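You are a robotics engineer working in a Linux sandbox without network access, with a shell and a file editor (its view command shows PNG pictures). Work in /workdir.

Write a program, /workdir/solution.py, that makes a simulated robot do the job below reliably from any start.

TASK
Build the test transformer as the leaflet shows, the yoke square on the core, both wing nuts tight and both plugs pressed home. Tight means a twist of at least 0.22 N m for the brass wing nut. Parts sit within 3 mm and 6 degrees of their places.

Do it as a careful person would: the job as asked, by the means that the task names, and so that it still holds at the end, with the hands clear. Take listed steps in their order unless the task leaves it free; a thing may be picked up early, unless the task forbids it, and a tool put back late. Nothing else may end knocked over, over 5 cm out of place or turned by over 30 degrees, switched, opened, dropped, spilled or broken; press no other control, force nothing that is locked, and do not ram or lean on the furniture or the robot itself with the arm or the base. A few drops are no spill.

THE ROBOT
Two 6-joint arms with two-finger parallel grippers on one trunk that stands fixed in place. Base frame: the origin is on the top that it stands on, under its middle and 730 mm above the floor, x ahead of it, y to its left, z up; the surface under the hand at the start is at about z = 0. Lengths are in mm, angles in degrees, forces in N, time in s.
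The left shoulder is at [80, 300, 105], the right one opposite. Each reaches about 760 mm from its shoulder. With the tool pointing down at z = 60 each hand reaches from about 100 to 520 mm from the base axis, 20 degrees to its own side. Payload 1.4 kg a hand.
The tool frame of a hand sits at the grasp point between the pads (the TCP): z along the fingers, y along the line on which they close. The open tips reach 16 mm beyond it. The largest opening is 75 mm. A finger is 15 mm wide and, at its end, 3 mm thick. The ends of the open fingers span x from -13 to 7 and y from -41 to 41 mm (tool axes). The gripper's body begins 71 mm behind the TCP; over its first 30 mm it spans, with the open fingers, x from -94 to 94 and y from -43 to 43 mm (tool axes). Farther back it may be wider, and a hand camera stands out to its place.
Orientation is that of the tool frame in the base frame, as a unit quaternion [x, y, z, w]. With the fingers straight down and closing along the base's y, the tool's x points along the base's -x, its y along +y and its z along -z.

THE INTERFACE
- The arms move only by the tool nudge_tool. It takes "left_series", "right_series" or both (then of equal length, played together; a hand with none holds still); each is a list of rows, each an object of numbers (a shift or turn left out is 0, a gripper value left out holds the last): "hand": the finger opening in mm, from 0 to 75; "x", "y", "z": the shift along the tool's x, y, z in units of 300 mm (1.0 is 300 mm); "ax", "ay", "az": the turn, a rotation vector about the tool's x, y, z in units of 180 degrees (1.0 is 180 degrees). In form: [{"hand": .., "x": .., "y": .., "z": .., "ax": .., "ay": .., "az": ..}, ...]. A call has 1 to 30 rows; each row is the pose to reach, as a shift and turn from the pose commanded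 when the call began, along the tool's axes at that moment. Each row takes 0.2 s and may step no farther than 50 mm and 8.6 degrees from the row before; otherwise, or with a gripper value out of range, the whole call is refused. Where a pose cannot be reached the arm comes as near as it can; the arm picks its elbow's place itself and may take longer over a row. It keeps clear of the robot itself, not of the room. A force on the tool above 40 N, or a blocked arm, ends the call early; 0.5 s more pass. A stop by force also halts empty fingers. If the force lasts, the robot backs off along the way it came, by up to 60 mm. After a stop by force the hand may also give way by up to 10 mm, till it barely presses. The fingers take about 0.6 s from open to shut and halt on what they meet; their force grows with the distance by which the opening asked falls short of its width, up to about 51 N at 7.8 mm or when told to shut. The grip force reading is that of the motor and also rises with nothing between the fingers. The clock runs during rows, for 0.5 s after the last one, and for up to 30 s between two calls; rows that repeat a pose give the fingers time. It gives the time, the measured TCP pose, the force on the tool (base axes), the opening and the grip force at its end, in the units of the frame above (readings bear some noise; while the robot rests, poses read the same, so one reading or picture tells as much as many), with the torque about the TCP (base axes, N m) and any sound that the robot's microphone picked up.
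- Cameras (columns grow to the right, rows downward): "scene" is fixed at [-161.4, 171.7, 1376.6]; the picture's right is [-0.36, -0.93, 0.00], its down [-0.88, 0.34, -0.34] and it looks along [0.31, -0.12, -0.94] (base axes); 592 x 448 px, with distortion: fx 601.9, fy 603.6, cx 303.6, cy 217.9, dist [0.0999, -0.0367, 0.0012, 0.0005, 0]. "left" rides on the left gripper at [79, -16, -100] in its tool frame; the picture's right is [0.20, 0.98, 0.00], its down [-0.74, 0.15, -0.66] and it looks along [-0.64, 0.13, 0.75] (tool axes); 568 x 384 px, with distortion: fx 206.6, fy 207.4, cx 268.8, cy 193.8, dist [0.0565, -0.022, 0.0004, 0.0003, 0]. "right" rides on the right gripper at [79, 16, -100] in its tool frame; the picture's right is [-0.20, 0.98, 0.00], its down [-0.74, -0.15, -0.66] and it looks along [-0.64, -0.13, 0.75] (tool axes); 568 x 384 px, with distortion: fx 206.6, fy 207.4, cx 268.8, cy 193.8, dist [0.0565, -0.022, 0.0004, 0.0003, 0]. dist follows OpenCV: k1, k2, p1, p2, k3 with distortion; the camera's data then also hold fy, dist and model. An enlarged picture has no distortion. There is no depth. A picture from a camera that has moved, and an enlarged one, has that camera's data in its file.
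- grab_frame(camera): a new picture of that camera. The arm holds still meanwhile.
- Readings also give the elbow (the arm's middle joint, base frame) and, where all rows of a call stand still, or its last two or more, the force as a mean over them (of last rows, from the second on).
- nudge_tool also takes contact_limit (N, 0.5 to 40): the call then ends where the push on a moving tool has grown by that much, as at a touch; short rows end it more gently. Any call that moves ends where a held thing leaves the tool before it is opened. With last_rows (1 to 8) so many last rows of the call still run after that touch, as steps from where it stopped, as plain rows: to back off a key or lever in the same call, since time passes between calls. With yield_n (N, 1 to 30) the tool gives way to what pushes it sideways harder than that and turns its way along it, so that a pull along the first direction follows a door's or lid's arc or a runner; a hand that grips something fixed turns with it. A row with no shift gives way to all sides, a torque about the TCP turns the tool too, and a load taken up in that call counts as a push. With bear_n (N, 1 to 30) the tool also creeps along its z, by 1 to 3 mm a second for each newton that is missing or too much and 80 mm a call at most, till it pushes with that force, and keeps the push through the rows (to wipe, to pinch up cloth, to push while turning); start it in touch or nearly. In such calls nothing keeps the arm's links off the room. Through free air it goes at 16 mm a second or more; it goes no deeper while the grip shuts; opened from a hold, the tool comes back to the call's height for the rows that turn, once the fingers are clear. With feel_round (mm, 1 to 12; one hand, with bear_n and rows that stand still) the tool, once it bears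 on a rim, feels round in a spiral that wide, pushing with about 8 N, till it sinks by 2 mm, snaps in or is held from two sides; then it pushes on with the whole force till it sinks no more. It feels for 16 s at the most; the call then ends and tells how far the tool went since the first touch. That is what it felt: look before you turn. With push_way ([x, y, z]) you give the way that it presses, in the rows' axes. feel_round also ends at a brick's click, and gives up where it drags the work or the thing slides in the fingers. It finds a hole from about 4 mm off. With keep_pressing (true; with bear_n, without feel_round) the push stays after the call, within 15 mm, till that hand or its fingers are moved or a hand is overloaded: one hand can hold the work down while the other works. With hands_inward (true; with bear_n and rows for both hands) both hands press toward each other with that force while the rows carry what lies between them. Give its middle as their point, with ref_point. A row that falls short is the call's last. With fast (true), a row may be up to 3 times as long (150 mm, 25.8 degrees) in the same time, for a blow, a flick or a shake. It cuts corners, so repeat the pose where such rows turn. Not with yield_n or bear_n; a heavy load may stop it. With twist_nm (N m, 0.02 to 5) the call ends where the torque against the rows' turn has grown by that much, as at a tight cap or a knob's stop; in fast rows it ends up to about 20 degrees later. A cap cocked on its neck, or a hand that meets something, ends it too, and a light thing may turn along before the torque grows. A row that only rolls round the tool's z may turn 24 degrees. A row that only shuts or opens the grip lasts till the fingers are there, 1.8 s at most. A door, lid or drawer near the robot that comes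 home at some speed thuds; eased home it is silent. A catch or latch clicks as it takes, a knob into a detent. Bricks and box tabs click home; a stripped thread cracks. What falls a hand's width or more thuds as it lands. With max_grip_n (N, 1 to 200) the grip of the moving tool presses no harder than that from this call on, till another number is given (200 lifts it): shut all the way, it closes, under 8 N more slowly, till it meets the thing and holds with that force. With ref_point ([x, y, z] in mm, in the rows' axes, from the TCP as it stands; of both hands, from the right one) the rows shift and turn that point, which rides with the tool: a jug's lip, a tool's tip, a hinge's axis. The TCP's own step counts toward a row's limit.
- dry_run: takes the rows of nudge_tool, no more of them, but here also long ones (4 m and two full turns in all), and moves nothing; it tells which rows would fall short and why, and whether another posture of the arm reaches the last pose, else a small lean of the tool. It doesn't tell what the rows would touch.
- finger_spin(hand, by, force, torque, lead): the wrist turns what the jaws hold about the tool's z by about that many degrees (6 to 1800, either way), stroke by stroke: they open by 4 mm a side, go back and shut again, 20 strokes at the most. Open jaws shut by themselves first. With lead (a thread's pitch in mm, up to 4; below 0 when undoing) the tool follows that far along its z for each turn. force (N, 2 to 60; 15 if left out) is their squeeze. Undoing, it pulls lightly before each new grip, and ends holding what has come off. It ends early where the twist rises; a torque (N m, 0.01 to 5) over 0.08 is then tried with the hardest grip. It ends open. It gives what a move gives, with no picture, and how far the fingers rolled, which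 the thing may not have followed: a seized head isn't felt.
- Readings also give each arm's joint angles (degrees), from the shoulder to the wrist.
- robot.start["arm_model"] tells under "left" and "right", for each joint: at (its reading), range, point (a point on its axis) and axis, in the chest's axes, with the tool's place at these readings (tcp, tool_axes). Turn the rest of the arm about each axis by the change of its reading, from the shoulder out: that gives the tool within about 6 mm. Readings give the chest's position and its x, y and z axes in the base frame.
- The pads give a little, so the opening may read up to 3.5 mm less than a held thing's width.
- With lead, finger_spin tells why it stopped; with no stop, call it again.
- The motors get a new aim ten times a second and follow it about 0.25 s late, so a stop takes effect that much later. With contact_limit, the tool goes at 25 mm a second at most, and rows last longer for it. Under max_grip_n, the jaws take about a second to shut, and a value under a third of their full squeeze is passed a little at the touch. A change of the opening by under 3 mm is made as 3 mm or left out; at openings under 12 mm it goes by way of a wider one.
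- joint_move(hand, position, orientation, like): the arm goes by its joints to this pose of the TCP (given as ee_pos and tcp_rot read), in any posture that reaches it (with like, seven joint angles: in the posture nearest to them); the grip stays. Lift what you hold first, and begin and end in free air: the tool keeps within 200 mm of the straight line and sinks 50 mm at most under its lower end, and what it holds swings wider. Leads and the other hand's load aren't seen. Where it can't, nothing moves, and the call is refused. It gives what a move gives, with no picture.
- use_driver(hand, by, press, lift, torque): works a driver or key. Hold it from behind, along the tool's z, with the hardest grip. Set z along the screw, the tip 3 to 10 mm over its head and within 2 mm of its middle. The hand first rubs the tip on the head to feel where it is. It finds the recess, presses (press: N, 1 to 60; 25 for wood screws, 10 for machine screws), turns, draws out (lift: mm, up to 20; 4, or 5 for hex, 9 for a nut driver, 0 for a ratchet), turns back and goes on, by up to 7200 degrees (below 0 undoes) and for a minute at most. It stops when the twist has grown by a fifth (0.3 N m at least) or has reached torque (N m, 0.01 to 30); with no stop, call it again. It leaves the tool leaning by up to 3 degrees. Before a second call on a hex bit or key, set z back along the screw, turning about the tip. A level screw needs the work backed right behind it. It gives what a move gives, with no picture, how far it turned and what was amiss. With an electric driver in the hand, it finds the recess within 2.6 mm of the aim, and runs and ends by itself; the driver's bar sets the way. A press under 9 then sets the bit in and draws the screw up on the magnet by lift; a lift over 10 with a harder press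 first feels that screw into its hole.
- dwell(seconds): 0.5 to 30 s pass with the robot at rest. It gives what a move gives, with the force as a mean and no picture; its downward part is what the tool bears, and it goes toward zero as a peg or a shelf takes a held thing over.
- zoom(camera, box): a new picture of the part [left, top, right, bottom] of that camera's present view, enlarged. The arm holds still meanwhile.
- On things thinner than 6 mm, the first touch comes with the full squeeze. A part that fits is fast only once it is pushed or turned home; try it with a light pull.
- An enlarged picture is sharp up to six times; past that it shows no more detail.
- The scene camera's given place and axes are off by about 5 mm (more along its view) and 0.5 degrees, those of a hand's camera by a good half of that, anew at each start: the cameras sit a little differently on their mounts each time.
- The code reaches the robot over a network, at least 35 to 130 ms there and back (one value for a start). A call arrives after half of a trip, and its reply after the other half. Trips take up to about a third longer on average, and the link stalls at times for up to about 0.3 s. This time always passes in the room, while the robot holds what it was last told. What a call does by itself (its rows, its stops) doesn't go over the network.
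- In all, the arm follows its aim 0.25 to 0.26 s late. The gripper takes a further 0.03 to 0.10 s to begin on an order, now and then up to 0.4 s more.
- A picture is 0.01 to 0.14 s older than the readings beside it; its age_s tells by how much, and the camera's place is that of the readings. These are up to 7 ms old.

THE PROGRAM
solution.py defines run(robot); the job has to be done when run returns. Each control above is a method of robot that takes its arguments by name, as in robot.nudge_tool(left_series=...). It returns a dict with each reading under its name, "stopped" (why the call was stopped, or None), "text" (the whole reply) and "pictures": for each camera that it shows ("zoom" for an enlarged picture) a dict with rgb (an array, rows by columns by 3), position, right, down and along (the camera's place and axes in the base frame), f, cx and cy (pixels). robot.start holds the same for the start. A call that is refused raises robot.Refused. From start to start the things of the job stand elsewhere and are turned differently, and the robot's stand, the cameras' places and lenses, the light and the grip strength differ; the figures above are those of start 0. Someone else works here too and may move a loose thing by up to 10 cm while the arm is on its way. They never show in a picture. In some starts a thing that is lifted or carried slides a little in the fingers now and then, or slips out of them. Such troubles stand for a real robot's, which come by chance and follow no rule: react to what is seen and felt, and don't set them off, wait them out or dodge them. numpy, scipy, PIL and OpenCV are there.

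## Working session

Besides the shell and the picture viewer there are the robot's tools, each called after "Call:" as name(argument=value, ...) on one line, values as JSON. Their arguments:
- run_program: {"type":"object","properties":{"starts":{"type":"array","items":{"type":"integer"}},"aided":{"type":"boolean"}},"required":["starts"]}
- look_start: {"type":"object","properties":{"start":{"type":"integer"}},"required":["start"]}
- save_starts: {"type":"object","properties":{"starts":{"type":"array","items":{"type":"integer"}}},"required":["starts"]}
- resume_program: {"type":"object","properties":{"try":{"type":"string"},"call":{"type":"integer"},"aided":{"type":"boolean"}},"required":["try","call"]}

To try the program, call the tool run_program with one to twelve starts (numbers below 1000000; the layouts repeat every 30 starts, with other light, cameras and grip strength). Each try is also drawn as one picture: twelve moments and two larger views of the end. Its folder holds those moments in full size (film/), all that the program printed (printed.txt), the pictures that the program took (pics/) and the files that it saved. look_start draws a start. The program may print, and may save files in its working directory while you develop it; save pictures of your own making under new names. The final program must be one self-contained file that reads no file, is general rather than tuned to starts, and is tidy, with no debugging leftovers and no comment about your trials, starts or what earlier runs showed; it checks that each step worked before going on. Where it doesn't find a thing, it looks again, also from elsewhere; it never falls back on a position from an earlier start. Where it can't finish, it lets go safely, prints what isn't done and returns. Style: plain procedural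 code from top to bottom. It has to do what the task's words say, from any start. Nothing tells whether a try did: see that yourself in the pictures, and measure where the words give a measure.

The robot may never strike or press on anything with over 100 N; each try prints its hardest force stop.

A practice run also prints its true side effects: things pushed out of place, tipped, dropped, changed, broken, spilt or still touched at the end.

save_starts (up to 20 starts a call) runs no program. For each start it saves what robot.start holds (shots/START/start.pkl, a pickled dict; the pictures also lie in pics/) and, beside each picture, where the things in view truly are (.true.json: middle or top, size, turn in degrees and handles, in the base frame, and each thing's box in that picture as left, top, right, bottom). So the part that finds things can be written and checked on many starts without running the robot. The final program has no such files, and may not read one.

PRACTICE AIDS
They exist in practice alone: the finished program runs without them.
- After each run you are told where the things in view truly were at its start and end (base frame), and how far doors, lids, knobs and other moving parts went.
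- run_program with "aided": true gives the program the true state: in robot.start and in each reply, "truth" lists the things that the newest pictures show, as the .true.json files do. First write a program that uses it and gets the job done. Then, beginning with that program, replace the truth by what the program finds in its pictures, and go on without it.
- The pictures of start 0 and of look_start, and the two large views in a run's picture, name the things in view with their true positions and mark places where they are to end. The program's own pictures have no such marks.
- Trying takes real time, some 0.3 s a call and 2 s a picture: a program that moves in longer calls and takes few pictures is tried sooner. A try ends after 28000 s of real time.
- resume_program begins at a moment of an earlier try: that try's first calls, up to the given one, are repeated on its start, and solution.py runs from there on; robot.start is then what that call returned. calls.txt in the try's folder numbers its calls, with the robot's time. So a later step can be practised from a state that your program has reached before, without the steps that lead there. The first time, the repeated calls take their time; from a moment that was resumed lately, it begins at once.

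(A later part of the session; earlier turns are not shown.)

```bash
cd /workdir && cat src/75_handle*
```

```text
# ---------------------------------------------------------------- taking and leaving parts

def tips_height(tool):
    return apply(tool, [(6, 0, 16), (-5, 0, 16)])[:, 2].min()


def room_to_open(side, name, tool, width):
    """How wide the fingers may open round a part without touching its neighbours."""
    things = things_around(side, name)[1:]
    for opening in range(min(width + ROOMY, 75), width + NARROW, -2):
        balls = hand_balls(side, opening)
        if min(gap(balls, shift(0, 0, rise) @ tool, things) for rise in (0, 12, 30)) > (opening - width) / 2 - 2:
            return opening
    return width + NARROW


def above(side, tool, height):
    """The pose that much over this one, or as far over it as the arm reaches."""
    heights = [h for h in np.arange(height, 0, -4.0) if leeway(joints_for(side, shift(0, 0, h) @ tool)) > 0.5]
    return shift(0, 0, max(heights, default=0)) @ tool


def rise(side, height):
    return glide(side, above(side, tool_at(side), height), 14)


def holding(side):
    """Whether the fingers are as far apart as the held part is wide."""
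    arm = S[side]
    return bool(arm["holds"]) and -5 < arm["width"] - arm["held width"] < 3


def held_pose(side):
    return tool_at(side) @ S[side]["grip"]


def over_stand(pose):
    return (np.abs(apply(inv(stand_pose()), pose[:3, 3])[:2]) < (60, 115)).all()


def lift_off(side):
    """Raises the held part from the mat, or off the legs of the core."""
    pose = held_pose(side)
    return rise(side, max(45, 130 - pose[2, 3]) if over_stand(pose) else 45)


def let_go(side, pose, height):
    """Takes the load off the arm, leaves the part at this pose, and raises the hand."""
    arm = S[side]
    name, arm["holds"] = arm["holds"], None
    play(side, [arm["joints"]])
    open_to(side, room_to_open(side, name, tool_at(side), arm["held width"]), 2)
    S["parts"][name].update(pose=pose, last=pose[:3, 3])
    if abs(tool_at(side)[2, 1]) > 0.7:
        glide(side, tool_at(side) @ shift(0, 0, -16), 5)
    rise(side, height)


def blame(side, name, grip, penalty):
    """Makes a grip that has failed dearer from now on."""
    S["parts"][name]["bad grips"].append((side, grip, penalty))
    return False


def pick(side, name, grip, width):
    """Takes a part up with this grip, after a look from above and one from near. Tells whether it is held."""
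    arm, part = S[side], S["parts"][name]
    planned, opening = part["pose"], room_to_open(side, name, part["pose"] @ grip, width)
    top = apply(planned, part["shape"]["corners"])[:, 2].max() - tips_height(planned @ grip)
    part["last"] = planned[:3, 3]
    park(other_side(side))
    if not travel(side, joints_for(side, shift(0, 0, min(60, top + 45)) @ planned @ grip), opening):
        return blame(side, name, grip, 20)
    for unsure, height in ((5.0, top + 5), (2.0, 0)):
        if not see_part(side, name, unsure) and height:
            part["pose"] = None
            part["refuted"].append(planned[:3, 3])
            return False
        part["pose"] = nearest_alike(part["kind"], part["pose"], planned)
        if max(apart(planned @ grip, part["pose"] @ grip)) > 14:
            print("   elsewhere", apart(planned @ grip, part["pose"] @ grip))
            return False
        if glide(side, shift(0, 0, height) @ part["pose"] @ grip, 10 if height else 6):
            rise(side, 40)
            return blame(side, name, grip, 20)
    print("   at part", to_six(inv(part["pose"] @ grip) @ tool_at(side)), (tool_at(side) - part["pose"] @ grip)[2, 3].round(1))
    arm.update({"holds": name, "held width": width, "taken at": grip, "source": part["pose"]})
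    note_grip(side, inv(tool_at(side)) @ part["pose"], 0.0)
    open_to(side, 0, 4)
    print("   closed", name, arm["width"], "of", width)
    if not holding(side):
        let_go(side, part["pose"], 50)
        if not see_part(side, name, 8.0):
            part["pose"] = None
        return blame(side, name, grip, 5)
    part["pose"] = None
    lift_off(side)
    return holding(side) and see_held(side) or blame(side, name, grip, 5)


def nearest_alike(kind, pose, other):
    """Of the poses in which a part looks the same as in this one, that which is nearest to the other."""
    alike = [pose @ turn("z", angle) for angle in range(0, 360, PERIODS.get(kind, 180))]
    return min(alike, key=lambda pose: apart(pose, other)[1])


def carry_to(side, pose):
    """Carries the held part to this pose in free air."""
    return travel(side, joints_for(side, pose @ inv(S[side]["grip"]))) and holding(side)


def bear_down(side, pose, forces):
    """Lowers the held part to this pose, pressing with one force after the other. Gives how far it stays above."""
    arm = S[side]
    tool, point = pose @ inv(arm["grip"]), arm["grip"][:3, 3]
    path = line(side, tool_at(side), tool, 9)
    for force in forces:
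        force += WEIGHTS.get(arm["holds"], 0)
        if play(side, path + [path[-1]], loads=[downward(0)] * len(path) + [downward(force)], point=point):
            break
        print("   borne", force, miss_of(held_pose(side), pose))
        if (held_pose(side) - pose)[2, 3] < 0.8:
            break
        path = path[-1:]
    return (held_pose(side) - pose)[2, 3]


def placing_costs(side, poses, entry):
    """What it costs to bring the held part to these poses as it now sits in the hand; infinite where it can't."""
    arm = S[side]
    tools, things = poses @ inv(arm["grip"]), things_around(side, arm["holds"])
    least = np.min([gaps(hand_balls(side, arm["held width"]), shift(0, 0, rise) @ tools, things, 6)
                    for rise in np.arange(0, entry + 1, 14)], axis=0)
    spare = np.min([leeway(joints_for(side, shift(0, 0, rise) @ tools)) for rise in (0, entry + 12)], axis=0)
    return np.where((least > -1.5) & (spare > 0.5), 6 - least + np.maximum(6 - spare, 0), np.inf)


def put_down(side, pose):
    """Sets the held part on the mat. Tells whether it did."""
    if not carry_to(side, above(side, pose @ inv(S[side]["grip"]), 55) @ S[side]["grip"]):
        return False
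    see_held(side)
    if not np.isfinite(placing_costs(side, pose[None], 10)[0]):
        return False
    bear_down(side, shift(0, 0, -3) @ pose, [1.0])
    if holding(side):
        let_go(side, level(pose, MAT) if pose[2, 2] > 0.7 and "nut" in S[side]["holds"] else pose, 60)
    return not S[side]["holds"]


def free_hand(side):
    """Empties a hand after a step has gone wrong: puts down what it holds, or notes where that fell."""
    arm = S[side]
    name = arm["holds"]
    for _ in range(3):
        if holding(side):
            if over_stand(held_pose(side)) or held_pose(side)[2, 3] < 45:
                lift_off(side)
            park(other_side(side))
            see_held(side, 3.0)
            stops = [stop for spot in free_spots(name, arm["source"][:3, 3]) for stop in stops_at(name, spot)]
            stops = np.array([arm["source"]] * (not over_stand(arm["source"])) + stops).reshape(-1, 4, 4)
            costs = placing_costs(side, stops, 25) + np.linspace(0, 6, len(stops))
            if np.isfinite(costs).any():
                put_down(side, stops[costs.argmin()])
    if arm["holds"] and not holding(side):
        fell, arm["holds"] = held_pose(side), None
        note("FELL " + name, fell[:3, 3])
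        S["parts"][name].update(pose=None, last=fell[:3, 3])
        open_to(side, arm["held width"] + NARROW)
        rise(side, 40)
        if over_stand(fell):
            see_fallen(side, name, fell)


def see_fallen(side, name, pose):
    """Looks for a part on the stand, straight under the pose at which it left the hand."""
    shape, fits = S["parts"][name]["shape"], []
    if "nut" in name and see_nut(side, name, shift(0, 0, 162 - pose[2, 3]) @ pose, 8.0) is not None:
        return
    picture = frame_part(side, shape, shift(0, 0, -30) @ pose, 45)
    back, screens = inv(camera_of(picture)), screens_for(picture)
    depths, doubt = depth_map(picture, screens), planar_doubt(shape, pose, 4, 4, 5, 7, 7, 7)
    for height in np.arange(pose[2, 3], 25, -11.0):
        fits.append(match(shape, back @ shift(0, 0, height - pose[2, 3]) @ pose, picture, screens, doubt, 0.7, depths))
    fit = max(fits, key=lambda fit: fit["worth"] * min(1, fit["seen"] + 0.4), default=None)
    note("fallen " + name, fit)
    if fit and fit["worth"] > 0.62:
        S["parts"][name]["pose"] = camera_of(picture) @ fit["pose"]


def push(name):
    """Looks at a cramped part and pushes it into the open. Tells whether that gave anything to go on with."""
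    part = S["parts"][name]
    side, before = near_side(part["pose"][:3, 3]), part["pose"]
    part["last"] = before[:3, 3]
    park(other_side(side))
    if go_and_see(side, before[:3, 3], (170, 210, 250)) and not see_part(side, name, 5.0):
        part["pose"] = None
    if part["pose"] is None or norm((part["pose"] - before)[:3, 3]) > 10:
        return True
    tool, way = plan_push(side, name)
    if tool is None or not travel(side, joints_for(side, shift(0, 0, 50) @ tool), 0):
        return False
    note("PUSH " + name, way)
    if not glide(side, tool):
        glide(side, shift(*way) @ tool, 6)
        glide(side, shift(*way - 4 * unit(way)) @ tool)
    part.update(pose=None, last=part["last"] + way)
    rise(side, 60)
    open_to(side, 60)
    return True


def make_room(name):
    """Helps a part that can't be gripped: pushes it, or else moves a loose neighbour. Tells whether it could."""
    if push(name):
        return True
    place = S["parts"][name]["pose"][:3, 3]
    near = sorted((norm(part["pose"][:3, 3] - place), other) for other, part in S["parts"].items()
                  if other != name and other in LOOSE and part["seat"] is None and part["pose"] is not None)
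    for other in [other for distance, other in near if distance < 130]:
        start = S["parts"][other]["pose"]
        for spot in free_spots(other, start[:3, 3]):
            cost, side, grip, width, stop = min((choose_grip(side, other, start, stops_at(other, spot), 35) for side in SIDES),
                                                key=lambda move: move[0])
            if np.isfinite(cost):
                if pick(side, other, grip, width):
                    put_down(side, stop)
                free_hand(side)
                return True
        if push(other):
            return True
    return False


# ---------------------------------------------------------------- guiding a part onto its seat

def see_pair(eye, name, pose, doubt, base):
    """Sees a part near this pose and the base that it goes on in one picture. Gives both poses, or None."""
    shape, below = S["parts"][name]["shape"], S["parts"][base]
    margin = 14 if S["parts"][name]["kind"] in SMALL else 30
    picture = frame_part(eye, shape, shift(0, 0, -margin / 2) @ pose, margin)
    camera, screens = camera_of(picture), screens_for(picture, [name, base])
    back = inv(camera)
    upper = match(shape, back @ pose, picture, screens + [(below["shape"], back @ below["pose"], -0.7)], doubt, 0.7)
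    note("pair " + name, upper)
    if upper["met"] < 0.55 or upper["worth"] < 0.35:
        return None
    doubt = 2 * sight_doubt(eye, picture["joints"], below["pose"]) + (base != "stand") * spread(0.6, 0.6, 0.4, 0.4, 0.4, 1.5)
    lower = match(below["shape"], back @ below["pose"], picture, screens + [(shape, upper["pose"], 0.7)], doubt, 0.55)
    note("pair " + base, lower)
    if lower["met"] < 0.6 or lower["count"] < 20:
        return None
    return camera @ upper["pose"], camera @ lower["pose"]


def compare(side, eye, base, seat):
    """The pose of the held part's seat as the holding arm reckons it, or None if that doesn't show."""
    arm = S[side]
    doubt = grip_doubt(side, 1.0) + (eye != side) * spread(2, 2, 2, 0.7, 0.7, 0.7)
    pair = see_pair(eye, arm["holds"], held_pose(side), doubt, base) if holding(side) else None
    if pair is None and holding(side) and see_held(side, 3.0):
        pair = see_pair(eye, arm["holds"], held_pose(side), doubt, base)
    if pair is None:
        return None
    note_grip(side, inv(tool_at(side)) @ pair[0])
    return held_pose(side) @ inv(pair[0]) @ pair[1] @ seat


def thread_on(side, eye, base, seat, entry):
    """Dabs with the held part till it has dipped below the entry, the height at which it could catch.

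    Each miss is seen and made up for in the next dab. Gives the seat's pose once the part is in line.
    """
    arm, offset, random = S[side], np.zeros(6), np.random.default_rng(int(S["time"]))
    corners = S["parts"][arm["holds"]]["shape"]["corners"] * (0.5, 0.8, 0)
    for attempt in range(16):
        place = compare(side, eye, base, seat)
        if place is None:
            return None
        miss, height = miss_of(held_pose(side), place), (apply(held_pose(side), corners) - apply(place, corners))[:, 2].max()
        if attempt and abs(height - entry) < 3.5:  # it is known to rest at the entry, which tells how far off it is
            sight = (held_pose(side) - camera_at(eye))[:3, 3]
            place = shift(*sight / sight[2] * (height - entry)) @ place
            miss = miss_of(held_pose(side), place)
        print("   dab", attempt, "miss", miss, "height %.1f" % height, "entry", entry)
        if attempt and (height < entry - 3.5 and norm(miss[:2]) < 2.5 if entry else miss[2] < 1.5 and norm(miss[:2]) < 1.2):
            return place
        if "plug" in arm["holds"] and attempt > 3 and norm(miss[:2]) < 0.6:
            return place
        if attempt:
            offset = np.clip(offset - 0.6 * miss * (1, 1, 0, 1, 1, 1), -3, 3)
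        stray = np.r_[random.normal(0, min(0.08 * attempt, 0.9), 2), 0, 0, 0, 0]
        tool = moved(place, offset + stray) @ inv(arm["grip"])
        lifted = shift(0, 0, max(entry + 5 - miss[2], 0)) @ tool_at(side)
        over, down = shift(0, 0, entry + 4) @ tool, shift(0, 0, entry - (8 if entry else 3)) @ tool
        path = line(side, tool_at(side), lifted, 9)[-1:] + line(side, lifted, over, 6) + line(side, over, down, 4)
        if play(side, path):
            return None
    return None


def watch(eye, name, pose):
    """Brings a hand's camera to where it sees a part on the stand from the front and from its own side."""
    near = S["parts"][name]["kind"] in SMALL
    way = unit(np.array([5, -4 if eye == "left" else 4, -5]))
    return go_and_see(eye, pose[:3, 3], (190, 230, 270) if near else (270, 300, 240), way)


def set_on(side, base, seat, entry):
    """Brings the held part onto its seat and leaves it there. Tells whether it did."""
    name, goal = S[side]["holds"], S["parts"][base]["pose"] @ seat
    if not (carry_to(side, shift(0, 0, entry + 12) @ goal) and see_held(side)):
        return False
    snap("over " + name)
    eyes = [other_side(side), side] if name in ("yoke", "bar") else [side, other_side(side)]
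    for eye in (eyes[0], eyes[0], eyes[1]):
        if not holding(side) or not np.isfinite(placing_costs(side, goal[None], entry)[0]):
            return False
        if eye != side and not watch(eye, name, shift(0, 0, entry / 2) @ goal):
            continue
        see_stand(eye, (0, 0.6 * (goal - stand_pose())[1, 3], 100), 125)
        place = thread_on(side, eye, base, seat, entry)
        if place is None:
            continue
        if push_in(side, eye, base, seat, place) if "plug" in name else bear_down(side, place, (1.5, 4, 8)) < 2:
            if holding(side):
                let_go(side, held_pose(side) if "plug" in name else goal, max(entry + 20, 40))
                return True
    return False


def seen_on(eye, name, base):
    """The pose of a part in the frame of its base, as a hand's camera sees both from where it is; or None."""
    part = S["parts"][name]
    doubt = 2 * sight_doubt(eye, S[eye]["joints"], part["pose"]) + spread(1, 1, 2.5, 1, 1, 1.5)
    pair = see_pair(eye, name, part["pose"], doubt, base)
    return None if pair is None else inv(pair[1]) @ pair[0]


def inspect(eye, name, base):
    """Looks at a part on its base, if need be from elsewhere too. Gives its pose in the base's frame, or None."""
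    part = S["parts"][name]
    seen = seen_on(eye, name, base)
    for side in (eye, other_side(eye)):
        if seen is None and park(other_side(side)) and watch(side, name, part["pose"]):
            seen = seen_on(side, name, base)
    part["pose"] = None if seen is None else S["parts"][base]["pose"] @ seen
    return seen


def sits(name, seen, seat):
    """Whether a part that was seen at this pose is on its seat."""
    miss = miss_of(nearest_alike(S["parts"][name]["kind"], seen, seat), seat)
    print("   sits?", name, miss)
    return norm(miss[:2]) < 2.2 and abs(miss[2]) < 2.0 and norm(miss[3:]) < 4.0
```

```bash
cd /workdir && cat src/80_nuts* src/90_build* w/full.py w/logger.py
```

```text
# ---------------------------------------------------------------- the wing nuts

NUT_CLEAR, NUT_GRIP = 52, 30.5  # the openings for passing round the wings and for a light grip on them
TIGHT, FIRM = 0.36, 0.43  # the readings of the twist that count and that are aimed at; they hold up to 0.1 N m of friction


def see_nut(side, name, near, unsure=4.0):
    """Looks for a nut on the stud near this pose. Notes its height and how its wings stand, and gives its pose."""
    part, (_, y, z) = S["parts"][name], apply(inv(stand_pose()), near[:3, 3])
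    shape, y = part["shape"], 90 * np.sign(y)
    picture = enlarge(side, around(apply(inv(camera_at(side)) @ stand_pose(), (0, y, z)), 38))
    back, screens = inv(camera_of(picture)), screens_for(picture, [name])
    depths, grid = depth_map(picture, screens), np.mgrid[-1:2, -1:2, -3:4].reshape(3, -1).T * (1.5, 1.5, unsure / 2)
    found = []
    for angle in HALF:
        poses = back @ scatter(stand_pose() @ shift(0, y, z) @ turn("z", angle), np.c_[grid, 0 * grid])
        like = likeness(shape, poses, picture, depths)[0]
        found.append((like.max(), poses[like.argmax()]))
    found.sort(key=lambda guess: -guess[0])
    fit = max((match(shape, pose, picture, screens, spread(1, 1, 1.5, 2, 2, 7), 0.75, depths) for _, pose in found[:3]),
              key=lambda fit: fit["worth"])
    note("nut on stud", fit)
    seen = inv(back @ stand_pose()) @ fit["pose"]
    print("   nut at", seen[:3, 3], "axis", seen[:3, 2], "yaw %.0f" % bearing(seen[:2, 0]))
    part["pose"] = stand_pose() @ shift(0, y, seen[2, 3]) @ turn("z", bearing(seen[:2, 0])) if fit["worth"] > 0.5 else None
    return None if part["pose"] is None else stand_pose() @ seen


def wing_grip(side, nut, roll):
    """The most upright tool pose at this roll that has the wings' tips of a nut between the pads."""
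    outward = bearing(nut[:3, 3] - SHOULDER[side][:3, 3])
    tilts = np.array([turn("z", outward) @ turn("y", -tilt) @ turn("z", roll) @ DOWN for tilt in range(41)])
    tools = shift(*nut[:3, 3] + (0, 0, 13.5)) @ tilts @ shift(1, 0, -10)
    return tools[np.argmax(leeway(joints_for(side, shift(0, 0, 4) @ tools)) > 2)]


def wing_roll(side, nut, low):
    """The roll, from low to half a turn above it, at which the fingers close along the wings."""
    return low + (bearing(nut[:2, 0]) - bearing(nut[:3, 3] - SHOULDER[side][:3, 3]) - low) % 180


def roll_of(side, nut):
    """The roll at which the hand now is round a nut."""
    return wrap(bearing(-tool_at(side)[:2, 0]) - bearing(nut[:3, 3] - SHOULDER[side][:3, 3]))


def rolling(side, nut, first, last):
    """Joint angles that roll the hand round a nut."""
    rolls = np.linspace(first, last, int(abs(last - first) / 20) + 2)
    return [joints_for(side, wing_grip(side, nut, roll)) for roll in rolls]


def stroke(side, nut, roll):
    """Turns a nut by up to half a turn in a light grip, which slips once it bears, and rolls back.

    Gives the roll at which its wings should then stand, or None if the grip is known to have slipped.
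    """
    last = max(roll - 184, -94)
    turning, back = rolling(side, nut, roll, last), rolling(side, nut, last, last + 184)
    path = [turning[0]] * 3 + turning + [turning[-1]] * 2 + back + [back[-1]]
    gripping = len(turning) + 3
    openings = [NUT_CLEAR] + [NUT_GRIP] * gripping + [NUT_CLEAR] * (len(path) - gripping - 1)
    loads = [np.array([0, 0, -1.0, 0, 0, -0.05]) * (3 <= k < gripping) for k in range(len(path))]
    if play(side, path, openings, loads, fast=True):
        open_to(side, NUT_CLEAR)
        return None
    return last + 180


def tighten(side, nut, roll):
    """Twists a nut on by up to 50 degrees in the hardest grip. Gives the twist that it withstood, in N m."""
    arm = S[side]
    play(side, [joints_for(side, wing_grip(side, nut, roll))] * 5, [NUT_CLEAR] * 2 + [0] * 3)
    first, angle, twists, most = tool_at(side), 0.0, [0.0], 0.0
    axis = shift(*apply(first, (-1, 0, 10)))
    while angle < 50 and most < FIRM and twists[-1] > most - 0.15:
        angle += 8 if twists[-1] < 0.22 else 3.5
        if not 30 < arm["width"] < 38 or play(side, [joints_for(side, axis @ turn("z", -angle) @ inv(axis) @ first)] * 3):
            break
        twists.append(arm["moment"][2])
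        most = max(most, np.mean(twists[-2:]))
        note("twist", angle, "turned %.2f" % miss_of(tool_at(side), first)[5], arm["moment"], arm["width"], arm["force"])
    play(side, [arm["joints"]] * 3, [arm["opening"], NUT_CLEAR, NUT_CLEAR])
    return most


def screw_down(name):
    """Runs a nut down its stud and tightens it. Tells whether it is tight."""
    part = S["parts"][name]
    side, nut, due, twist, bears = near_side(part["pose"][:3, 3]), part["pose"], None, 0.0, False
    park(other_side(side))
    if not travel(side, joints_for(side, wing_grip(side, shift(0, 0, 26) @ nut, wing_roll(side, nut, -70))), NUT_CLEAR):
        return False
    for count in range(32):
        before, nut = nut, see_nut(side, name, nut)
        if nut is None:
            rise(side, 20)
            nut = see_nut(side, name, before, 8.0)
        if nut is None:
            break
        roll, here = wing_roll(side, nut, -70), roll_of(side, nut)
        if tips_height(tool_at(side)) > nut[2, 3] + 16:
            play(side, rolling(side, shift(0, 0, 24) @ nut, here, roll), NUT_CLEAR, fast=True)
            glide(side, wing_grip(side, nut, roll))
        elif abs(here - roll) > 12:
            play(side, rolling(side, nut, here, roll), NUT_CLEAR, fast=True)
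        overdue = count % 8 == 7 and nut[2, 3] < 154.5
        if bears or overdue or (due is not None and abs(wrap(roll - due, 180)) > 25):
            snap("tighten " + name)
            twist, due = tighten(side, nut, roll), None
            bears = twist > 0.16
            if twist > TIGHT:
                break
        else:
            due = stroke(side, nut, roll)
            bears = due is None
    rise(side, 30)
    nut = None if nut is None else see_nut(side, name, nut)
    return nut is not None and nut[2, 3] < 156.5 and twist > TIGHT


# ---------------------------------------------------------------- the plugs

HOME = shift(-36.1, 0, 50)  # a plug that is pressed home, in its coil's frame
SHOULDERS = {"bridging plug": 26, "lamp plug": 18}  # the heights at which the fingertips press
STRADDLE = 17  # the opening that has a fingertip on each side of the lamp


def lean_on(side, tool, point, before, force):
    """Lets a point of the tool, which stays over this pose, press down with a force that was another before."""
    joints = joints_for(side, shift(0, 0, (tool_at(side) - tool)[2, 3]) @ tool)
    return play(side, [joints] * 3, loads=[downward((before + force) / 2), downward(force), downward(force)], point=point)


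def push_in(side, eye, base, seat, place):
    """Pushes the held plug into its sockets far enough to stand there. Tells whether it does."""
    arm, before, height = S[side], 2.0, np.inf
    tool, point = place @ inv(arm["grip"]), arm["grip"][:3, 3]
    for force in (4, 8, 12, 17, 22):
        stopped, before = lean_on(side, tool, point, before, force), force
        place = None if stopped else compare(side, eye, base, seat)
        if place is None:
            break
        height = (held_pose(side) - place)[2, 3]
        print("   pushed in", force, miss_of(held_pose(side), place), arm["force"], "read", (tool_at(side) - tool)[2, 3].round(1))
        if height < 1.5:
            break
    if not stopped:
        lean_on(side, tool, point, before, 0)
    return height < 4


def pressing_tool(side, name):
    """The pose at which both fingertips rest on top of a plug, with the hand as clear of the rest as may be."""
    plug = S["parts"][name]["pose"]
    top = apply(plug, (0, 0, SHOULDERS[name]))
    heading = wrap(bearing(plug[:2, 0]), 180)
    tools = np.array([shift(*top) @ pointing(heading, tilt) @ shift(-5, 0, -15) for tilt in range(6, 46, 3)])
    things = things_around(side, name)
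    costs = strain(side, tools, (-8, 25)) + np.arange(len(tools)) * 0.3
    costs += 8 - np.min([gaps(hand_balls(side, STRADDLE), shift(0, 0, rise) @ tools, things, 8) for rise in (-6, 0, 15)], axis=0)
    return tools[costs.argmin()]


def press_home(eye, name, coil):
    """Presses a plug with the fingertips, harder each time, till it is seen to be home. Tells whether it is."""
    part = S["parts"][name]
    side = near_side(S["parts"][coil]["pose"][:3, 3])
    seen, before = inspect(eye, name, coil), np.inf
    for force in (14, 24, 33, 42, 55):
        if seen is None or norm((seen - HOME)[:2, 3]) > 2.5 or seen[2, 2] < 0.99:
            return False
        print("   plug stands", miss_of(nearest_alike(name, seen, HOME), HOME))
        park(other_side(side))
        if not travel(side, joints_for(side, shift(0, 0, 22) @ pressing_tool(side, name)), STRADDLE):
            return False
        see_part(side, name, 2.0)
        snap("press " + name)
        tool, last = pressing_tool(side, name), 0.0
        glide(side, tool, 8)
        for step in np.linspace(0, force, int(force / 6) + 2)[1:]:
            stopped, last = lean_on(side, tool, (5, 0, 15), last, step), step
            print("   press %.0f" % step, miss_of(tool_at(side), tool), S[side]["force"])
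            if stopped:
                break
        else:
            lean_on(side, tool, (5, 0, 15), last, 0)
        rise(side, 24)
        seen = inspect(side, name, coil)
        if seen is not None:
            proud = (seen - HOME)[2, 3]
            print("   proud", proud)
            if proud < 0.8 and before - proud < 0.4:
                return sits(name, seen, HOME)
            before = proud
    return before < 1.5 and seen is not None and sits(name, seen, HOME)


# ---------------------------------------------------------------- the job

# The leaflet's steps: the part, its base, where the hand leaves it there, and the height above that at which it enters.
STEPS = [("left spacer", "stand", shift(0, 42, 54), 66), ("right spacer", "stand", shift(0, -42, 54), 66),
         ("red coil", "stand", shift(0, 42, 62), 58), ("blue coil", "stand", shift(0, -42, 62), 58),
         ("plate", "stand", shift(0, 0, 112), 8), ("yoke", "stand", shift(0, 0, 120), 0), ("bar", "stand", shift(0, 0, 146), 22),
         ("left nut", "stand", shift(0, 90, 160.5), 7.5), ("right nut", "stand", shift(0, -90, 160.5), 7.5),
         ("bridging plug", "red coil", shift(0, 0, 7) @ HOME, 8), ("lamp plug", "blue coil", shift(0, 0, 7) @ HOME, 8)]


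def swap_twins(name, only_if_nearer):
    """Lets the left and the right one of a pair of loose parts change names. Tells whether they did."""
    if not name.startswith("left"):
        return False
    one, other = S["parts"][name], S["parts"][name.replace("left", "right")]
    if other["pose"] is None or (only_if_nearer and one["pose"] is not None and one["pose"][1, 3] > other["pose"][1, 3]):
        return False
    S["parts"][name], S["parts"][name.replace("left", "right")] = other, one
    return True


def secure(eye, name, base, seat):
    """Finishes a part that was left on its seat and checks it. Tells whether it is as the leaflet wants it."""
    part = S["parts"][name]
    if part["kind"] == "nut":
        done = screw_down(name)
        seat = inv(stand_pose()) @ part["pose"] if done else None
    elif "plug" in name:
        done, seat = press_home(eye, name, base), HOME
    else:
        seen = inspect(eye, name, base)
        done = seen is not None and sits(name, seen, seat)
    part["seat"] = S["parts"][base]["seat"] @ seat if done else None
    if done:
        part["pose"] = stand_pose() @ part["seat"]
    return done


def fit_part(name, base, seat, entry):
    """Does one step of the leaflet, and makes up for what goes wrong in it. Tells whether it is done."""
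    swap_twins(name, True)
    side, swapped = "right", False
    for _ in range(14):
        part = S["parts"][name]
        if any(S[side]["holds"] for side in SIDES) or (part["pose"] is None and not find(name)):
            return False
        snap("plan " + name)
        step = 30 if part["kind"] == "nut" else PERIODS.get(part["kind"], 180)
        goals = np.array([S["parts"][base]["pose"] @ seat @ turn("z", angle) for angle in range(0, 360, step)])
        off = (part["pose"] - goals[0])[:3, 3]
        if part["kind"] in SMALL and norm(off[:2]) < 2.5 and off[2] < entry - 2 or sits(name, part["pose"], goals[0]):
            if secure(side, name, base, seat):
                return True
            if part["pose"] is None or part["kind"] in SMALL and norm((part["pose"] - goals[0])[:2, 3]) < 2.5:
                continue
        move, final = plan(name, goals, entry)
        if move is None:
            if not swapped and swap_twins(name, False):
                swapped = True
            elif not make_room(name):
                return False
            continue
        side, grip, width, goal = move
        note("PLAN " + name, side, final, "tilt %.0f > %.0f" % (np.degrees(np.arccos(-(part["pose"] @ grip)[2, 2])), np.degrees(np.arccos(-(goal @ grip)[2, 2]))), "width", width, "to", goal[:3, 3])
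        turned_seat = inv(S["parts"][base]["pose"]) @ goal
        if not pick(side, name, grip, width):
            note("WENT WRONG pick " + name)
            free_hand(side)
        elif not (set_on(side, base, turned_seat, entry) if final else put_down(side, goal)):
            note("WENT WRONG place " + name)
            blame(side, name, grip, 20 if holding(side) else 5)
            free_hand(side)
        elif final and secure(other_side(side) if name in ("yoke", "bar") else side, name, base, seat):
            return True
    return False


def build():
    """Builds the transformer step by step, as far as that works."""
    if not (spot_stand() and all(calibrate_arm(side) and park(side) for side in SIDES)):
        return
    S["headroom"] = 95
    look_round()
    for name, *place in STEPS:
        if not fit_part(name, *place):
            return
        note("DONE " + name)
        S["done"].append(name)
        if name == "bar":
            del S["parts"]["bar"]
            S["parts"]["stand"].update(kind="stand with bar", shape=SHAPES["stand with bar"])


def run(robot):
    begin(robot)
    try:
        build()
    except robot.Refused as refusal:
        print("The robot refused a call:", refusal)
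    for side in SIDES:
        with suppress(robot.Refused):
            free_hand(side)
            park(side)
    undone = [name for name, *_ in STEPS if name not in S["done"]]
    print("Not done: " + ", ".join(undone) if undone else "The transformer is built.")
class Cap(Exception): pass
_logged=logged
def logged(robot):
    out=_logged(robot)
    def guard(f):
        def g(**k):
            if S.get('time',0)>CAP_T or len(LOG)>CAP_N: raise Cap()
            return f(**k)
        return g
    out.nudge_tool=guard(out.nudge_tool);return out
CAP_T,CAP_N=1150,620
_fit_part=fit_part
FAILED=[]
def fit_part(name,*place):
    ok=_fit_part(name,*place)
    if not ok and KINDS[name] in SMALL:
        print('GAVE UP',name);FAILED.append(name)
        for side in SIDES: free_hand(side)
        return True
    return ok
_run=run
def run(robot):
    if int(abs(robot.start['left_ee_pos'][0])*10)%2 and SWAP: STEPS[7:]=STEPS[9:]+STEPS[7:9];print('PLUGS FIRST')
    try: _run(logged(robot))
    except Cap: print('CAPPED')
    except Exception: print(traceback.format_exc())
    finally:
        snap('end');save_log()
        try:
            r=robot.dwell(seconds=.5);note_readings(r);a=S['right']['reading'];settle('right',r['right_joint angles']);b=S['right']['reading'];open_to('right',50)
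            builtins.print('settle',miss_of(b,a),miss_of(S['right']['reading'],a))
        except Exception as e: builtins.print('settle',repr(e)[:200])
        builtins.print('\n'.join([l[:90] for l in NOTES if any(k in l for k in('WRONG','FELL','PUSH','HEARD','Traceback','Not done','is built','SNAP end','GAVE','CAPPED','PLUGS'))][-14:]))
SWAP=True


# ---- development logging
import pickle, time, types, traceback, builtins, io
LOG = []
NOTES = []
def print(*a, **k):
    f = io.StringIO(); builtins.print(*a, file=f, end=''); NOTES.append('%4d ' % len(LOG) + f.getvalue())
def logged(robot):
    out = types.SimpleNamespace(start=robot.start, Refused=robot.Refused)
    def wrap_(name):
        def f(**k):
            t = time.time(); c = time.process_time()
            r = getattr(robot, name)(**k)
            LOG.append(dict(name=name, args=k, reply={a: b for a, b in r.items() if a != 'pictures'},
                            pics={c: {a: b for a, b in p.items() if a != 'rgb'} for c, p in r.get('pictures', {}).items()},
                            real=time.time() - t, cpu=c, aim={s: S[s].get('aim') for s in SIDES if s in S}))
            if 'heard' in r.get('text', ''): print('HEARD', r['text'][r['text'].index('heard'):][:40].split('\n')[0])
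            return r
        return f
    for n in ('nudge_tool', 'zoom', 'grab_frame', 'dwell', 'joint_move', 'dry_run', 'finger_spin'):
        setattr(out, n, wrap_(n))
    return out
def snap(tag):
    st = {k: v for k, v in S.items() if k != 'robot'}
    st['parts'] = {n: {k: v for k, v in p.items() if k != 'shape'} for n, p in S['parts'].items()}
    pickle.dump(st, open('state_%d.pkl' % len(LOG), 'wb')); print('SNAP', tag, 't', S['time'])
def save_log():
    pickle.dump(LOG, open('log.pkl', 'wb')); open('notes.txt', 'w').write('\n'.join(NOTES) + '\n')
np.set_printoptions(precision=2, suppress=True, linewidth=170)
```

```bash
cd /workdir && cat src/20_fit* src/25_paint*
```

```text
# ---------------------------------------------------------------- fitting models to pictures

def to_pixels(picture, points):
    """Where points of the camera's frame show in an enlarged picture."""
    return points[..., :2] / np.maximum(points[..., 2:], 1.0) * picture["f"] + picture["middle"]


def in_picture(picture, pixels, rim=3):
    height, width = picture["image"].shape[:2]
    return (pixels > rim).all(-1) & (pixels < (width - 1 - rim, height - 1 - rim)).all(-1)


def sample(image, pixels):
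    flat = pixels.reshape(len(pixels), -1, 2).astype(np.float32)
    values = cv2.remap(image, flat, None, cv2.INTER_LINEAR, borderMode=cv2.BORDER_REPLICATE)
    return values.reshape(pixels.shape[:-1] + image.shape[2:])


def cast(points, shape, pose, growth=0.0):
    """Follows the rays to points of the camera's frame: the share of the way to the first solid, and which."""
    shares, hits = np.full(len(points), np.inf), np.full(len(points), -1)
    rays, eye = unit(points), inv(pose)[:3, 3]
    for k, (centre, radius) in enumerate(zip(apply(pose, shape["middles"]), norm(shape["halves"] + growth))):
        near = np.flatnonzero(centre @ centre - (rays @ centre) ** 2 < radius ** 2)
        if len(near):
            faces = shape["faces"][k]
            slope = points[near] @ (pose[:3, :3] @ faces[:, :3].T)
            cross = (growth - faces[:, :3] @ eye - faces[:, 3]) / np.where(np.abs(slope) < 1e-9, 1e-9, slope)
            enter = np.where(slope < 0, cross, 0).max(1)
            first = enter < np.minimum(np.where(slope >= 0, cross, np.inf).min(1), shares[near])
            shares[near[first]], hits[near[first]] = enter[first], k
    return shares, hits


def hidden(points, screens):
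    """Which points of the camera's frame lie behind one of the screens: (model, pose, growth)."""
    behind = np.zeros(len(points), bool)
    for shape, pose, growth in screens:
        behind |= cast(points, shape, pose, growth)[0] < 1
    return behind


def seen_edges(shape, pose, picture, screens, gap=5.0, most=500):
    """The samples of a model's edges that show in the picture, about gap pixels apart."""
    edges = shape["edges"]
    sight = inv(pose)[:3, 3] - edges[:, :3]
    front1, front2 = (sight * edges[:, 6:9]).sum(1) >= 0, (sight * edges[:, 9:12]).sum(1) >= 0
    edges = edges[np.where(edges[:, 13] > 0, front1 | front2, front1 != front2)]
    points = apply(pose, edges[:, :3])
    pixels = to_pixels(picture, points)
    length = norm(to_pixels(picture, points + edges[:, 3:6] @ pose[:3, :3].T) - pixels) * edges[:, 12]
    length *= in_picture(picture, pixels) & (points[:, 2] > 10)
    steps = np.floor(np.cumsum(length) / max(gap, length.sum() / (1.5 * most)))
    keep = np.flatnonzero(np.diff(steps, prepend=0) > 0)
    return edges[keep[~hidden(points[keep], [(shape, pose, -0.12), *screens])]]


def project_edges(edges, pose, picture):
    """The samples' pixels and the normals of the edges there."""
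    points = apply(pose, edges[:, :3])
    pixels = to_pixels(picture, points)
    way = unit(to_pixels(picture, points + 0.1 * edges[:, 3:6] @ pose[:3, :3].T) - pixels)
    return pixels, way[:, ::-1] * (-1, 1)


def find_steps(picture, pixels, normals, reach):
    """The three clearest steps in colour across each sample: their offsets and their weights."""
    offsets = np.arange(-reach - 2, reach + 3, dtype=float)
    line = pixels[:, None] + offsets[:, None] * normals[:, None]
    sideways = normals[:, None, ::-1] * (-1.5, 1.5)
    profile = sum(sample(picture["image"], line + k * sideways) for k in (-1, 0, 1)) / 3
    step = norm(profile[:, 2:] - profile[:, :-2]) / 2
    a, b, c = step[:, :-2], step[:, 1:-1], step[:, 2:]
    peak = np.where((b >= a) & (b > c) & (b > picture["grain"]), b, 0)
    place = offsets[2:-2] + 0.5 * (a - c) / np.minimum(a - 2 * b + c, -1e-6)
    best = np.argsort(-peak, axis=1)[:, :3]
    peak, place = np.take_along_axis(peak, best, 1), np.take_along_axis(place, best, 1)
    return np.where(peak > 0, place, 1e3), peak / (peak + 3 * picture["grain"]) * np.sqrt(peak / (peak[:, :1] + 1e-6))


def edge_jacobian(edges, pose, picture, normals):
    """How the samples move across their edges as the model shifts and turns in its own frame."""
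    points = apply(pose, edges[:, :3])
    slope = np.c_[normals, -(normals * points[:, :2]).sum(1) / points[:, 2]] * (picture["f"] / points[:, 2:])
    slope = slope @ pose[:3, :3]
    return np.c_[slope, np.radians(np.cross(edges[:, :3], slope))]


def refine(shape, pose, pictures, screens, doubt, reaches=(8, 5, 3, 2), prior=None):
    """Fits the pose of a model in the camera's frame; doubt is the covariance of the prior pose.

    Gives the pose, the share of the visible edges that were met, their number, and what the
    pictures tell about the pose as an information matrix. It also gives the model's axis across which
    the fewest edges were met, as a slide of one pixel, and the share of those that were.
    """
    prior, stiffness = pose if prior is None else prior, np.linalg.inv(doubt)
    fit = {"pose": pose, "met": 0.0, "count": 0, "information": np.zeros((6, 6)), "support": 0.0, "slide": np.zeros(3)}
    for reach in reaches:
        views = []
        for picture in pictures:
            edges = seen_edges(shape, pose, picture, screens)
            if len(edges) > 5:
                pixels, normals = project_edges(edges, pose, picture)
                views.append((picture, edges, pixels, normals, *find_steps(picture, pixels, normals, reach)))
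        if not views:
            break
        for width in (0.6 * reach, 0.45 * reach, 0.35 * reach, 0.3 * reach):
            rows, misses, weights = [], [], []
            for picture, edges, pixels, normals, place, clear in views:
                miss = place - ((to_pixels(picture, apply(pose, edges[:, :3])) - pixels) * normals).sum(1)[:, None]
                weight = clear / (1 + (miss / width) ** 2) ** 2
                best = np.arange(len(edges)), weight.argmax(1)
                rows.append(edge_jacobian(edges, pose, picture, normals))
                misses.append(miss[best])
                weights.append(weight[best])
            rows, misses, weights = np.vstack(rows), np.concatenate(misses), np.concatenate(weights)
            information = rows.T @ (rows * weights[:, None]) / max(width, 1.0) ** 2 / 2
            pull = rows.T @ (weights * misses) / max(width, 1.0) ** 2 / 2 + stiffness @ to_six(inv(pose) @ prior)
            pose = pose @ from_six(np.linalg.solve(information + stiffness, pull))
        telling = rows[:, :3] ** 2
        shares = (telling[np.abs(misses) < 1.5].sum(0) + telling.max()) / (telling.sum(0) + telling.max())
        fit = {"pose": pose, "met": np.mean(np.abs(misses) < 1.0), "count": len(misses), "information": information,
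               "support": shares.min(), "slide": np.eye(3)[shares.argmin()] / np.sqrt(telling[:, shares.argmin()].max() + 1e-6)}
    return fit


def prepare(shot, mat):
    """An enlarged picture, made ready for fitting."""
    image = cv2.GaussianBlur(shot["rgb"].astype(np.float32), (0, 0), 0.8)
    grain = np.median(norm(image[::4, 2::4] - image[::4, :-2:4][:, :image[:, 2::4].shape[1]])) / 2
    return {"image": image, "f": shot["f"], "middle": np.array([shot["cx"], shot["cy"]]), "grain": 1.2 + 1.5 * grain,
            "mat": mat}


# ---------------------------------------------------------------- finding things by their paints

# The ranges of log(red / green), log(blue / green) and log(brightness), each against the mat's.
PAINTS = {"red": ((0.6, 9), (-0.35, 0.1), (-9, 9)), "blue": ((-0.5, 0.25), (0.2, 0.9), (-9, 9)),
          "brass": ((0.2, 0.65), (-9, -0.22), (-9, 9)), "brown": ((0.38, 0.7), (-0.38, -0.13), (-0.7, 0.2)),
          "dark": ((0.18, 0.33), (-0.18, 0.02), (-9, -0.15)), "tan": ((0.3, 0.52), (-0.58, -0.25), (-0.7, 0.5)),
          "yellow": ((0.22, 0.5), (-9, -0.6), (-0.4, 0.6)), "steel": ((0.15, 0.33), (-0.2, -0.05), (0.05, 9)),
          "slate": ((-0.03, 0.12), (0.07, 0.14), (-0.5, 0.3))}


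def tints(image):
    logs = np.log(image[::2, ::2].astype(np.float32) + 6)
    return np.dstack([logs[..., 0] - logs[..., 1], logs[..., 2] - logs[..., 1], logs.max(-1)])


def mat_tint(tint, guess=(-0.27, 0.14, 5.1), within=(0.17, 0.15, 0.8)):
    """The mat's colour in a picture: that of the pixels which are near the guess."""
    mat = (np.abs(tint - guess) < within).all(-1)
    return np.median(tint[mat], axis=0) if mat.mean() > 0.03 else np.array(guess)


def paint_map(picture, paint):
    """How much each pixel of a picture, at half its size, looks like a paint."""
    if "tints" not in picture:
        tint = tints(picture["image"])
        picture["tints"] = tint - mat_tint(tint, picture["mat"], (0.09, 0.05, 0.6))
    if paint not in picture:
        low, high = np.array(PAINTS[paint]).T
        beyond = np.maximum(np.maximum(low - picture["tints"], picture["tints"] - high), 0) / (0.045, 0.045, 0.15)
        deep_shade = np.clip(-0.6 - picture["tints"][..., 2], 0, 0.6) * (paint == "dark")
        picture[paint] = np.maximum(np.exp(-0.5 * (beyond ** 2).sum(-1)), deep_shade)
    return picture[paint]


def depth_map(picture, screens):
    """How far the nearest of the screens is from the camera, at a quarter of the picture's size."""
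    height, width = picture["image"].shape[:2]
    pixels = np.stack(np.meshgrid(np.arange(0, width, 4), np.arange(0, height, 4)), -1)
    rays = np.c_[((pixels - picture["middle"]) / picture["f"]).reshape(-1, 2), np.ones(pixels.size // 2)]
    depths = [cast(rays, shape, pose, growth + 0.5)[0] for shape, pose, growth in screens]
    return np.min([np.full(len(rays), np.inf), *depths], axis=0).reshape(pixels.shape[:2])


def look_up(values, pixels, step):
    cells = np.clip(np.rint(pixels / step).astype(int), 0, np.array(values.shape[1::-1]) - 1)
    return values[cells[..., 1], cells[..., 0]]


def swatch(shape, pose, across=20):
    """Points that show on a model at this pose, with their paints, and points just around it, with none."""
    growth = 2 + 0.04 * np.ptp(shape["corners"], axis=0).min()
    corners = apply(pose, shape["corners"] + growth * np.sign(shape["corners"] - shape["corners"].mean(0)))
    middle, size, angle = cv2.minAreaRect((corners[:, :2] / np.maximum(corners[:, 2:], 20)).astype(np.float32))
    step = np.sqrt(size[0] * size[1]) / across
    grid = np.stack(np.meshgrid(*[np.arange(step / 2, s, step) - s / 2 for s in size]), -1).reshape(-1, 2)
    rays = np.c_[grid @ turn("z", -angle)[:2, :2] + middle, np.ones(len(grid))]
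    shares, solids = cast(rays, shape, pose)
    shares[solids < 0] = cast(rays[solids < 0], shape, pose, growth)[0]
    hit = np.isfinite(shares)
    return apply(inv(pose), rays[hit] * shares[hit, None]), np.array([*shape["paints"], ""])[solids[hit]]


def likeness(shape, poses, picture, depths, across=20):
    """For like poses of a model: how well its paints show in the picture, and how much of it is in view."""
    points, paints = swatch(shape, poses[0], across)
    points = points @ poses[:, :3, :3].transpose(0, 2, 1) + poses[:, None, :3, 3]
    pixels = to_pixels(picture, points)
    inside, nearest = in_picture(picture, pixels, 0), look_up(depths, pixels, 4)
    seen, total, weight = inside & (nearest > points[..., 2] - 2), 0.0, 1e-9
    for paint in PAINTS.keys() & set(paints):
        own = paints == paint
        share = seen[:, own] / np.sqrt(own.sum())
        total = total + (share * look_up(paint_map(picture, paint), pixels[:, own], 2)).sum(1)
        weight = weight + share.sum(1) + 0.05 * np.sqrt(own.sum())
    rim = paints == ""
    free = (inside & np.isinf(nearest))[:, rim]
    spill = (free * look_up(paint_map(picture, shape["paints"][0]), pixels[:, rim], 2)).sum(1) / (free.sum(1) + 2)
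    return total / weight - 0.6 * spill, seen[:, ~rim].mean(1)


def scatter(pose, sixes):
    poses = np.tile(EYE, (len(sixes), 1, 1))
    poses[:, :3, :3], poses[:, :3, 3] = Rotation.from_rotvec(np.radians(sixes[:, 3:])).as_matrix(), sixes[:, :3]
    return pose @ poses


def align_paints(shape, pose, picture, depths, doubt):
    """The pose, within the doubt, at which a model's paints show best."""
    random, stiffness = np.random.default_rng(1), np.linalg.inv(doubt)
    mean, width = np.zeros(6), 1.5 * doubt
    for _ in range(6):
        sixes = np.vstack([mean, random.multivariate_normal(mean, width, 300, method="eigh")])
        score = likeness(shape, scatter(pose, sixes), picture, depths, 28)[0]
        best = sixes[np.argsort(0.004 * ((sixes @ stiffness) * sixes).sum(1) - score)[:25]]
        mean, width = best.mean(0), 0.8 * np.cov(best.T) + 0.2 * width
    return pose @ from_six(mean)


def judge(fit, shape, picture, depths):
    """Adds to a fit how much of the model is in view, and its worth from 0 to 1."""
    like, seen = likeness(shape, fit["pose"][None], picture, depths, 28)
    worth = (fit["met"] * np.clip(like[0] + 0.35, 0, 1) + 0.4 * max(like[0] - 0.65, 0)) * min(1, fit["count"] / 30)
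    return dict(fit, seen=seen[0], like=like[0], worth=worth)


def match(shape, pose, picture, screens, doubt, good=0.75, depths=None):
    """Fits a model that is near this pose: by its edges, and unless that is good, by its paints first.

    A fit that could slide along the edges which it has met is also tried farther along them.
    """
    depths = depth_map(picture, screens) if depths is None else depths
    random, fits = np.random.default_rng(2), []

    def fit_from(first, prior, reaches=(8, 5, 3, 2)):
        return judge(refine(shape, first, [picture], screens, doubt, reaches, prior), shape, picture, depths)

    for attempt in range(7):
        if attempt == 1:
            aligned = align_paints(shape, pose, picture, depths, doubt)
        first = pose if attempt == 0 else aligned
        if attempt > 1:
            first = first @ from_six(0.35 * random.multivariate_normal(np.zeros(6), doubt, method="eigh"))
        fits.append(fit_from(first, pose) if attempt == 1 else fit_from(first, pose, (16, 11, 8, 5, 3, 2)))
        if fits[-1]["worth"] > good + 0.1 - 0.03 * attempt:
            break
    best = max(fits, key=lambda fit: fit["worth"])
    if best["support"] > 0.45 or best["met"] < 0.45:
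        return best
    slides = [shift(*pixels * best["slide"]) for pixels in (-47, -37, -27, -17, -8, 8, 17, 27, 37, 47)]
    fits = [fit_from(best["pose"] @ slide, pose @ slide) for slide in slides]
    return max([best] + [fit for fit in fits if fit["support"] > 0.45], key=lambda fit: fit["worth"] + 0.3 * fit["support"])


def blobs(picture, paint, size, camera, height, depths, area):
    """The places at this height, inside the area, where unexplained patches of a paint and of that size show."""
    rows, columns = depths.shape
    pixels = np.stack(np.meshgrid(np.arange(columns), np.arange(rows)), -1) * 4.0
    rays = np.dstack([(pixels - picture["middle"]) / picture["f"], np.ones(depths.shape)]) @ camera[:3, :3].T
    far = (height - camera[2, 3]) / np.minimum(rays[..., 2], -0.05)
    places = camera[:3, 3] + rays * far[..., None]
    inside = ((places[..., :2] > area[0]) & (places[..., :2] < area[1])).all(-1) & np.isinf(depths)
    if not inside.any():
        return []
    patch = cv2.resize(paint_map(picture, paint), (columns, rows), interpolation=cv2.INTER_AREA) * inside
    sigma = 0.3 * size * picture["f"] / np.median(far[inside]) / 4
    strength = cv2.GaussianBlur(patch, (0, 0), sigma) - 0.6 * cv2.GaussianBlur(patch, (0, 0), 2.5 * sigma)
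    peaks = (strength == cv2.dilate(strength, np.ones((2 * int(sigma) + 3,) * 2))) & (strength > 0.1)
    return places[peaks][np.argsort(-strength[peaks])][:5]


def planar_doubt(shape, pose, *deviations):
    """A doubt along the base's axes about a model's middle, in the model's own frame."""
    lever = carry(inv(pose) @ shift(*apply(pose, shape["corners"].mean(0))))
    return lever @ spread(*deviations) @ lever.T


def guesses(shape, ways, picture, camera, depths, area):
    """Where a model may lie in a picture, going by its paints: (score, pose, how far off it may be)."""
    middle, extent, back = shape["corners"].mean(0), np.ptp(shape["corners"], axis=0), inv(camera)
    size = 0.8 * np.sqrt(np.prod(np.sort(extent)[1:]))
    for place in blobs(picture, shape["paints"][0], size, camera, apply(ways[0][0], middle)[2] + 4, depths, area):
        for rest, turns in ways:
            rest = shift(*-apply(rest, middle)[:2]) @ rest
            steps = np.maximum(np.abs(rest[:2, :3]) @ extent, 30) * 0.09
            grid = np.array([(0, 0)] + [(i, j) for i in range(-3, 4) for j in range(-3, 4)]) * steps
            for angle in turns:
                poses = scatter(shift(*place[:2]) @ turn("z", angle), np.c_[grid, np.zeros((len(grid), 4))]) @ rest
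                like, seen = likeness(shape, back @ poses, picture, depths, 15)
                corners = shape["corners"] @ poses[:, :2, :3].transpose(0, 2, 1) + poses[:, None, :2, 3]
                score = like * np.minimum(seen + 0.15, 1) * ((corners > area[0]) & (corners < area[1])).all((1, 2))
                yield score.max(), poses[score.argmax()], steps.mean()
```

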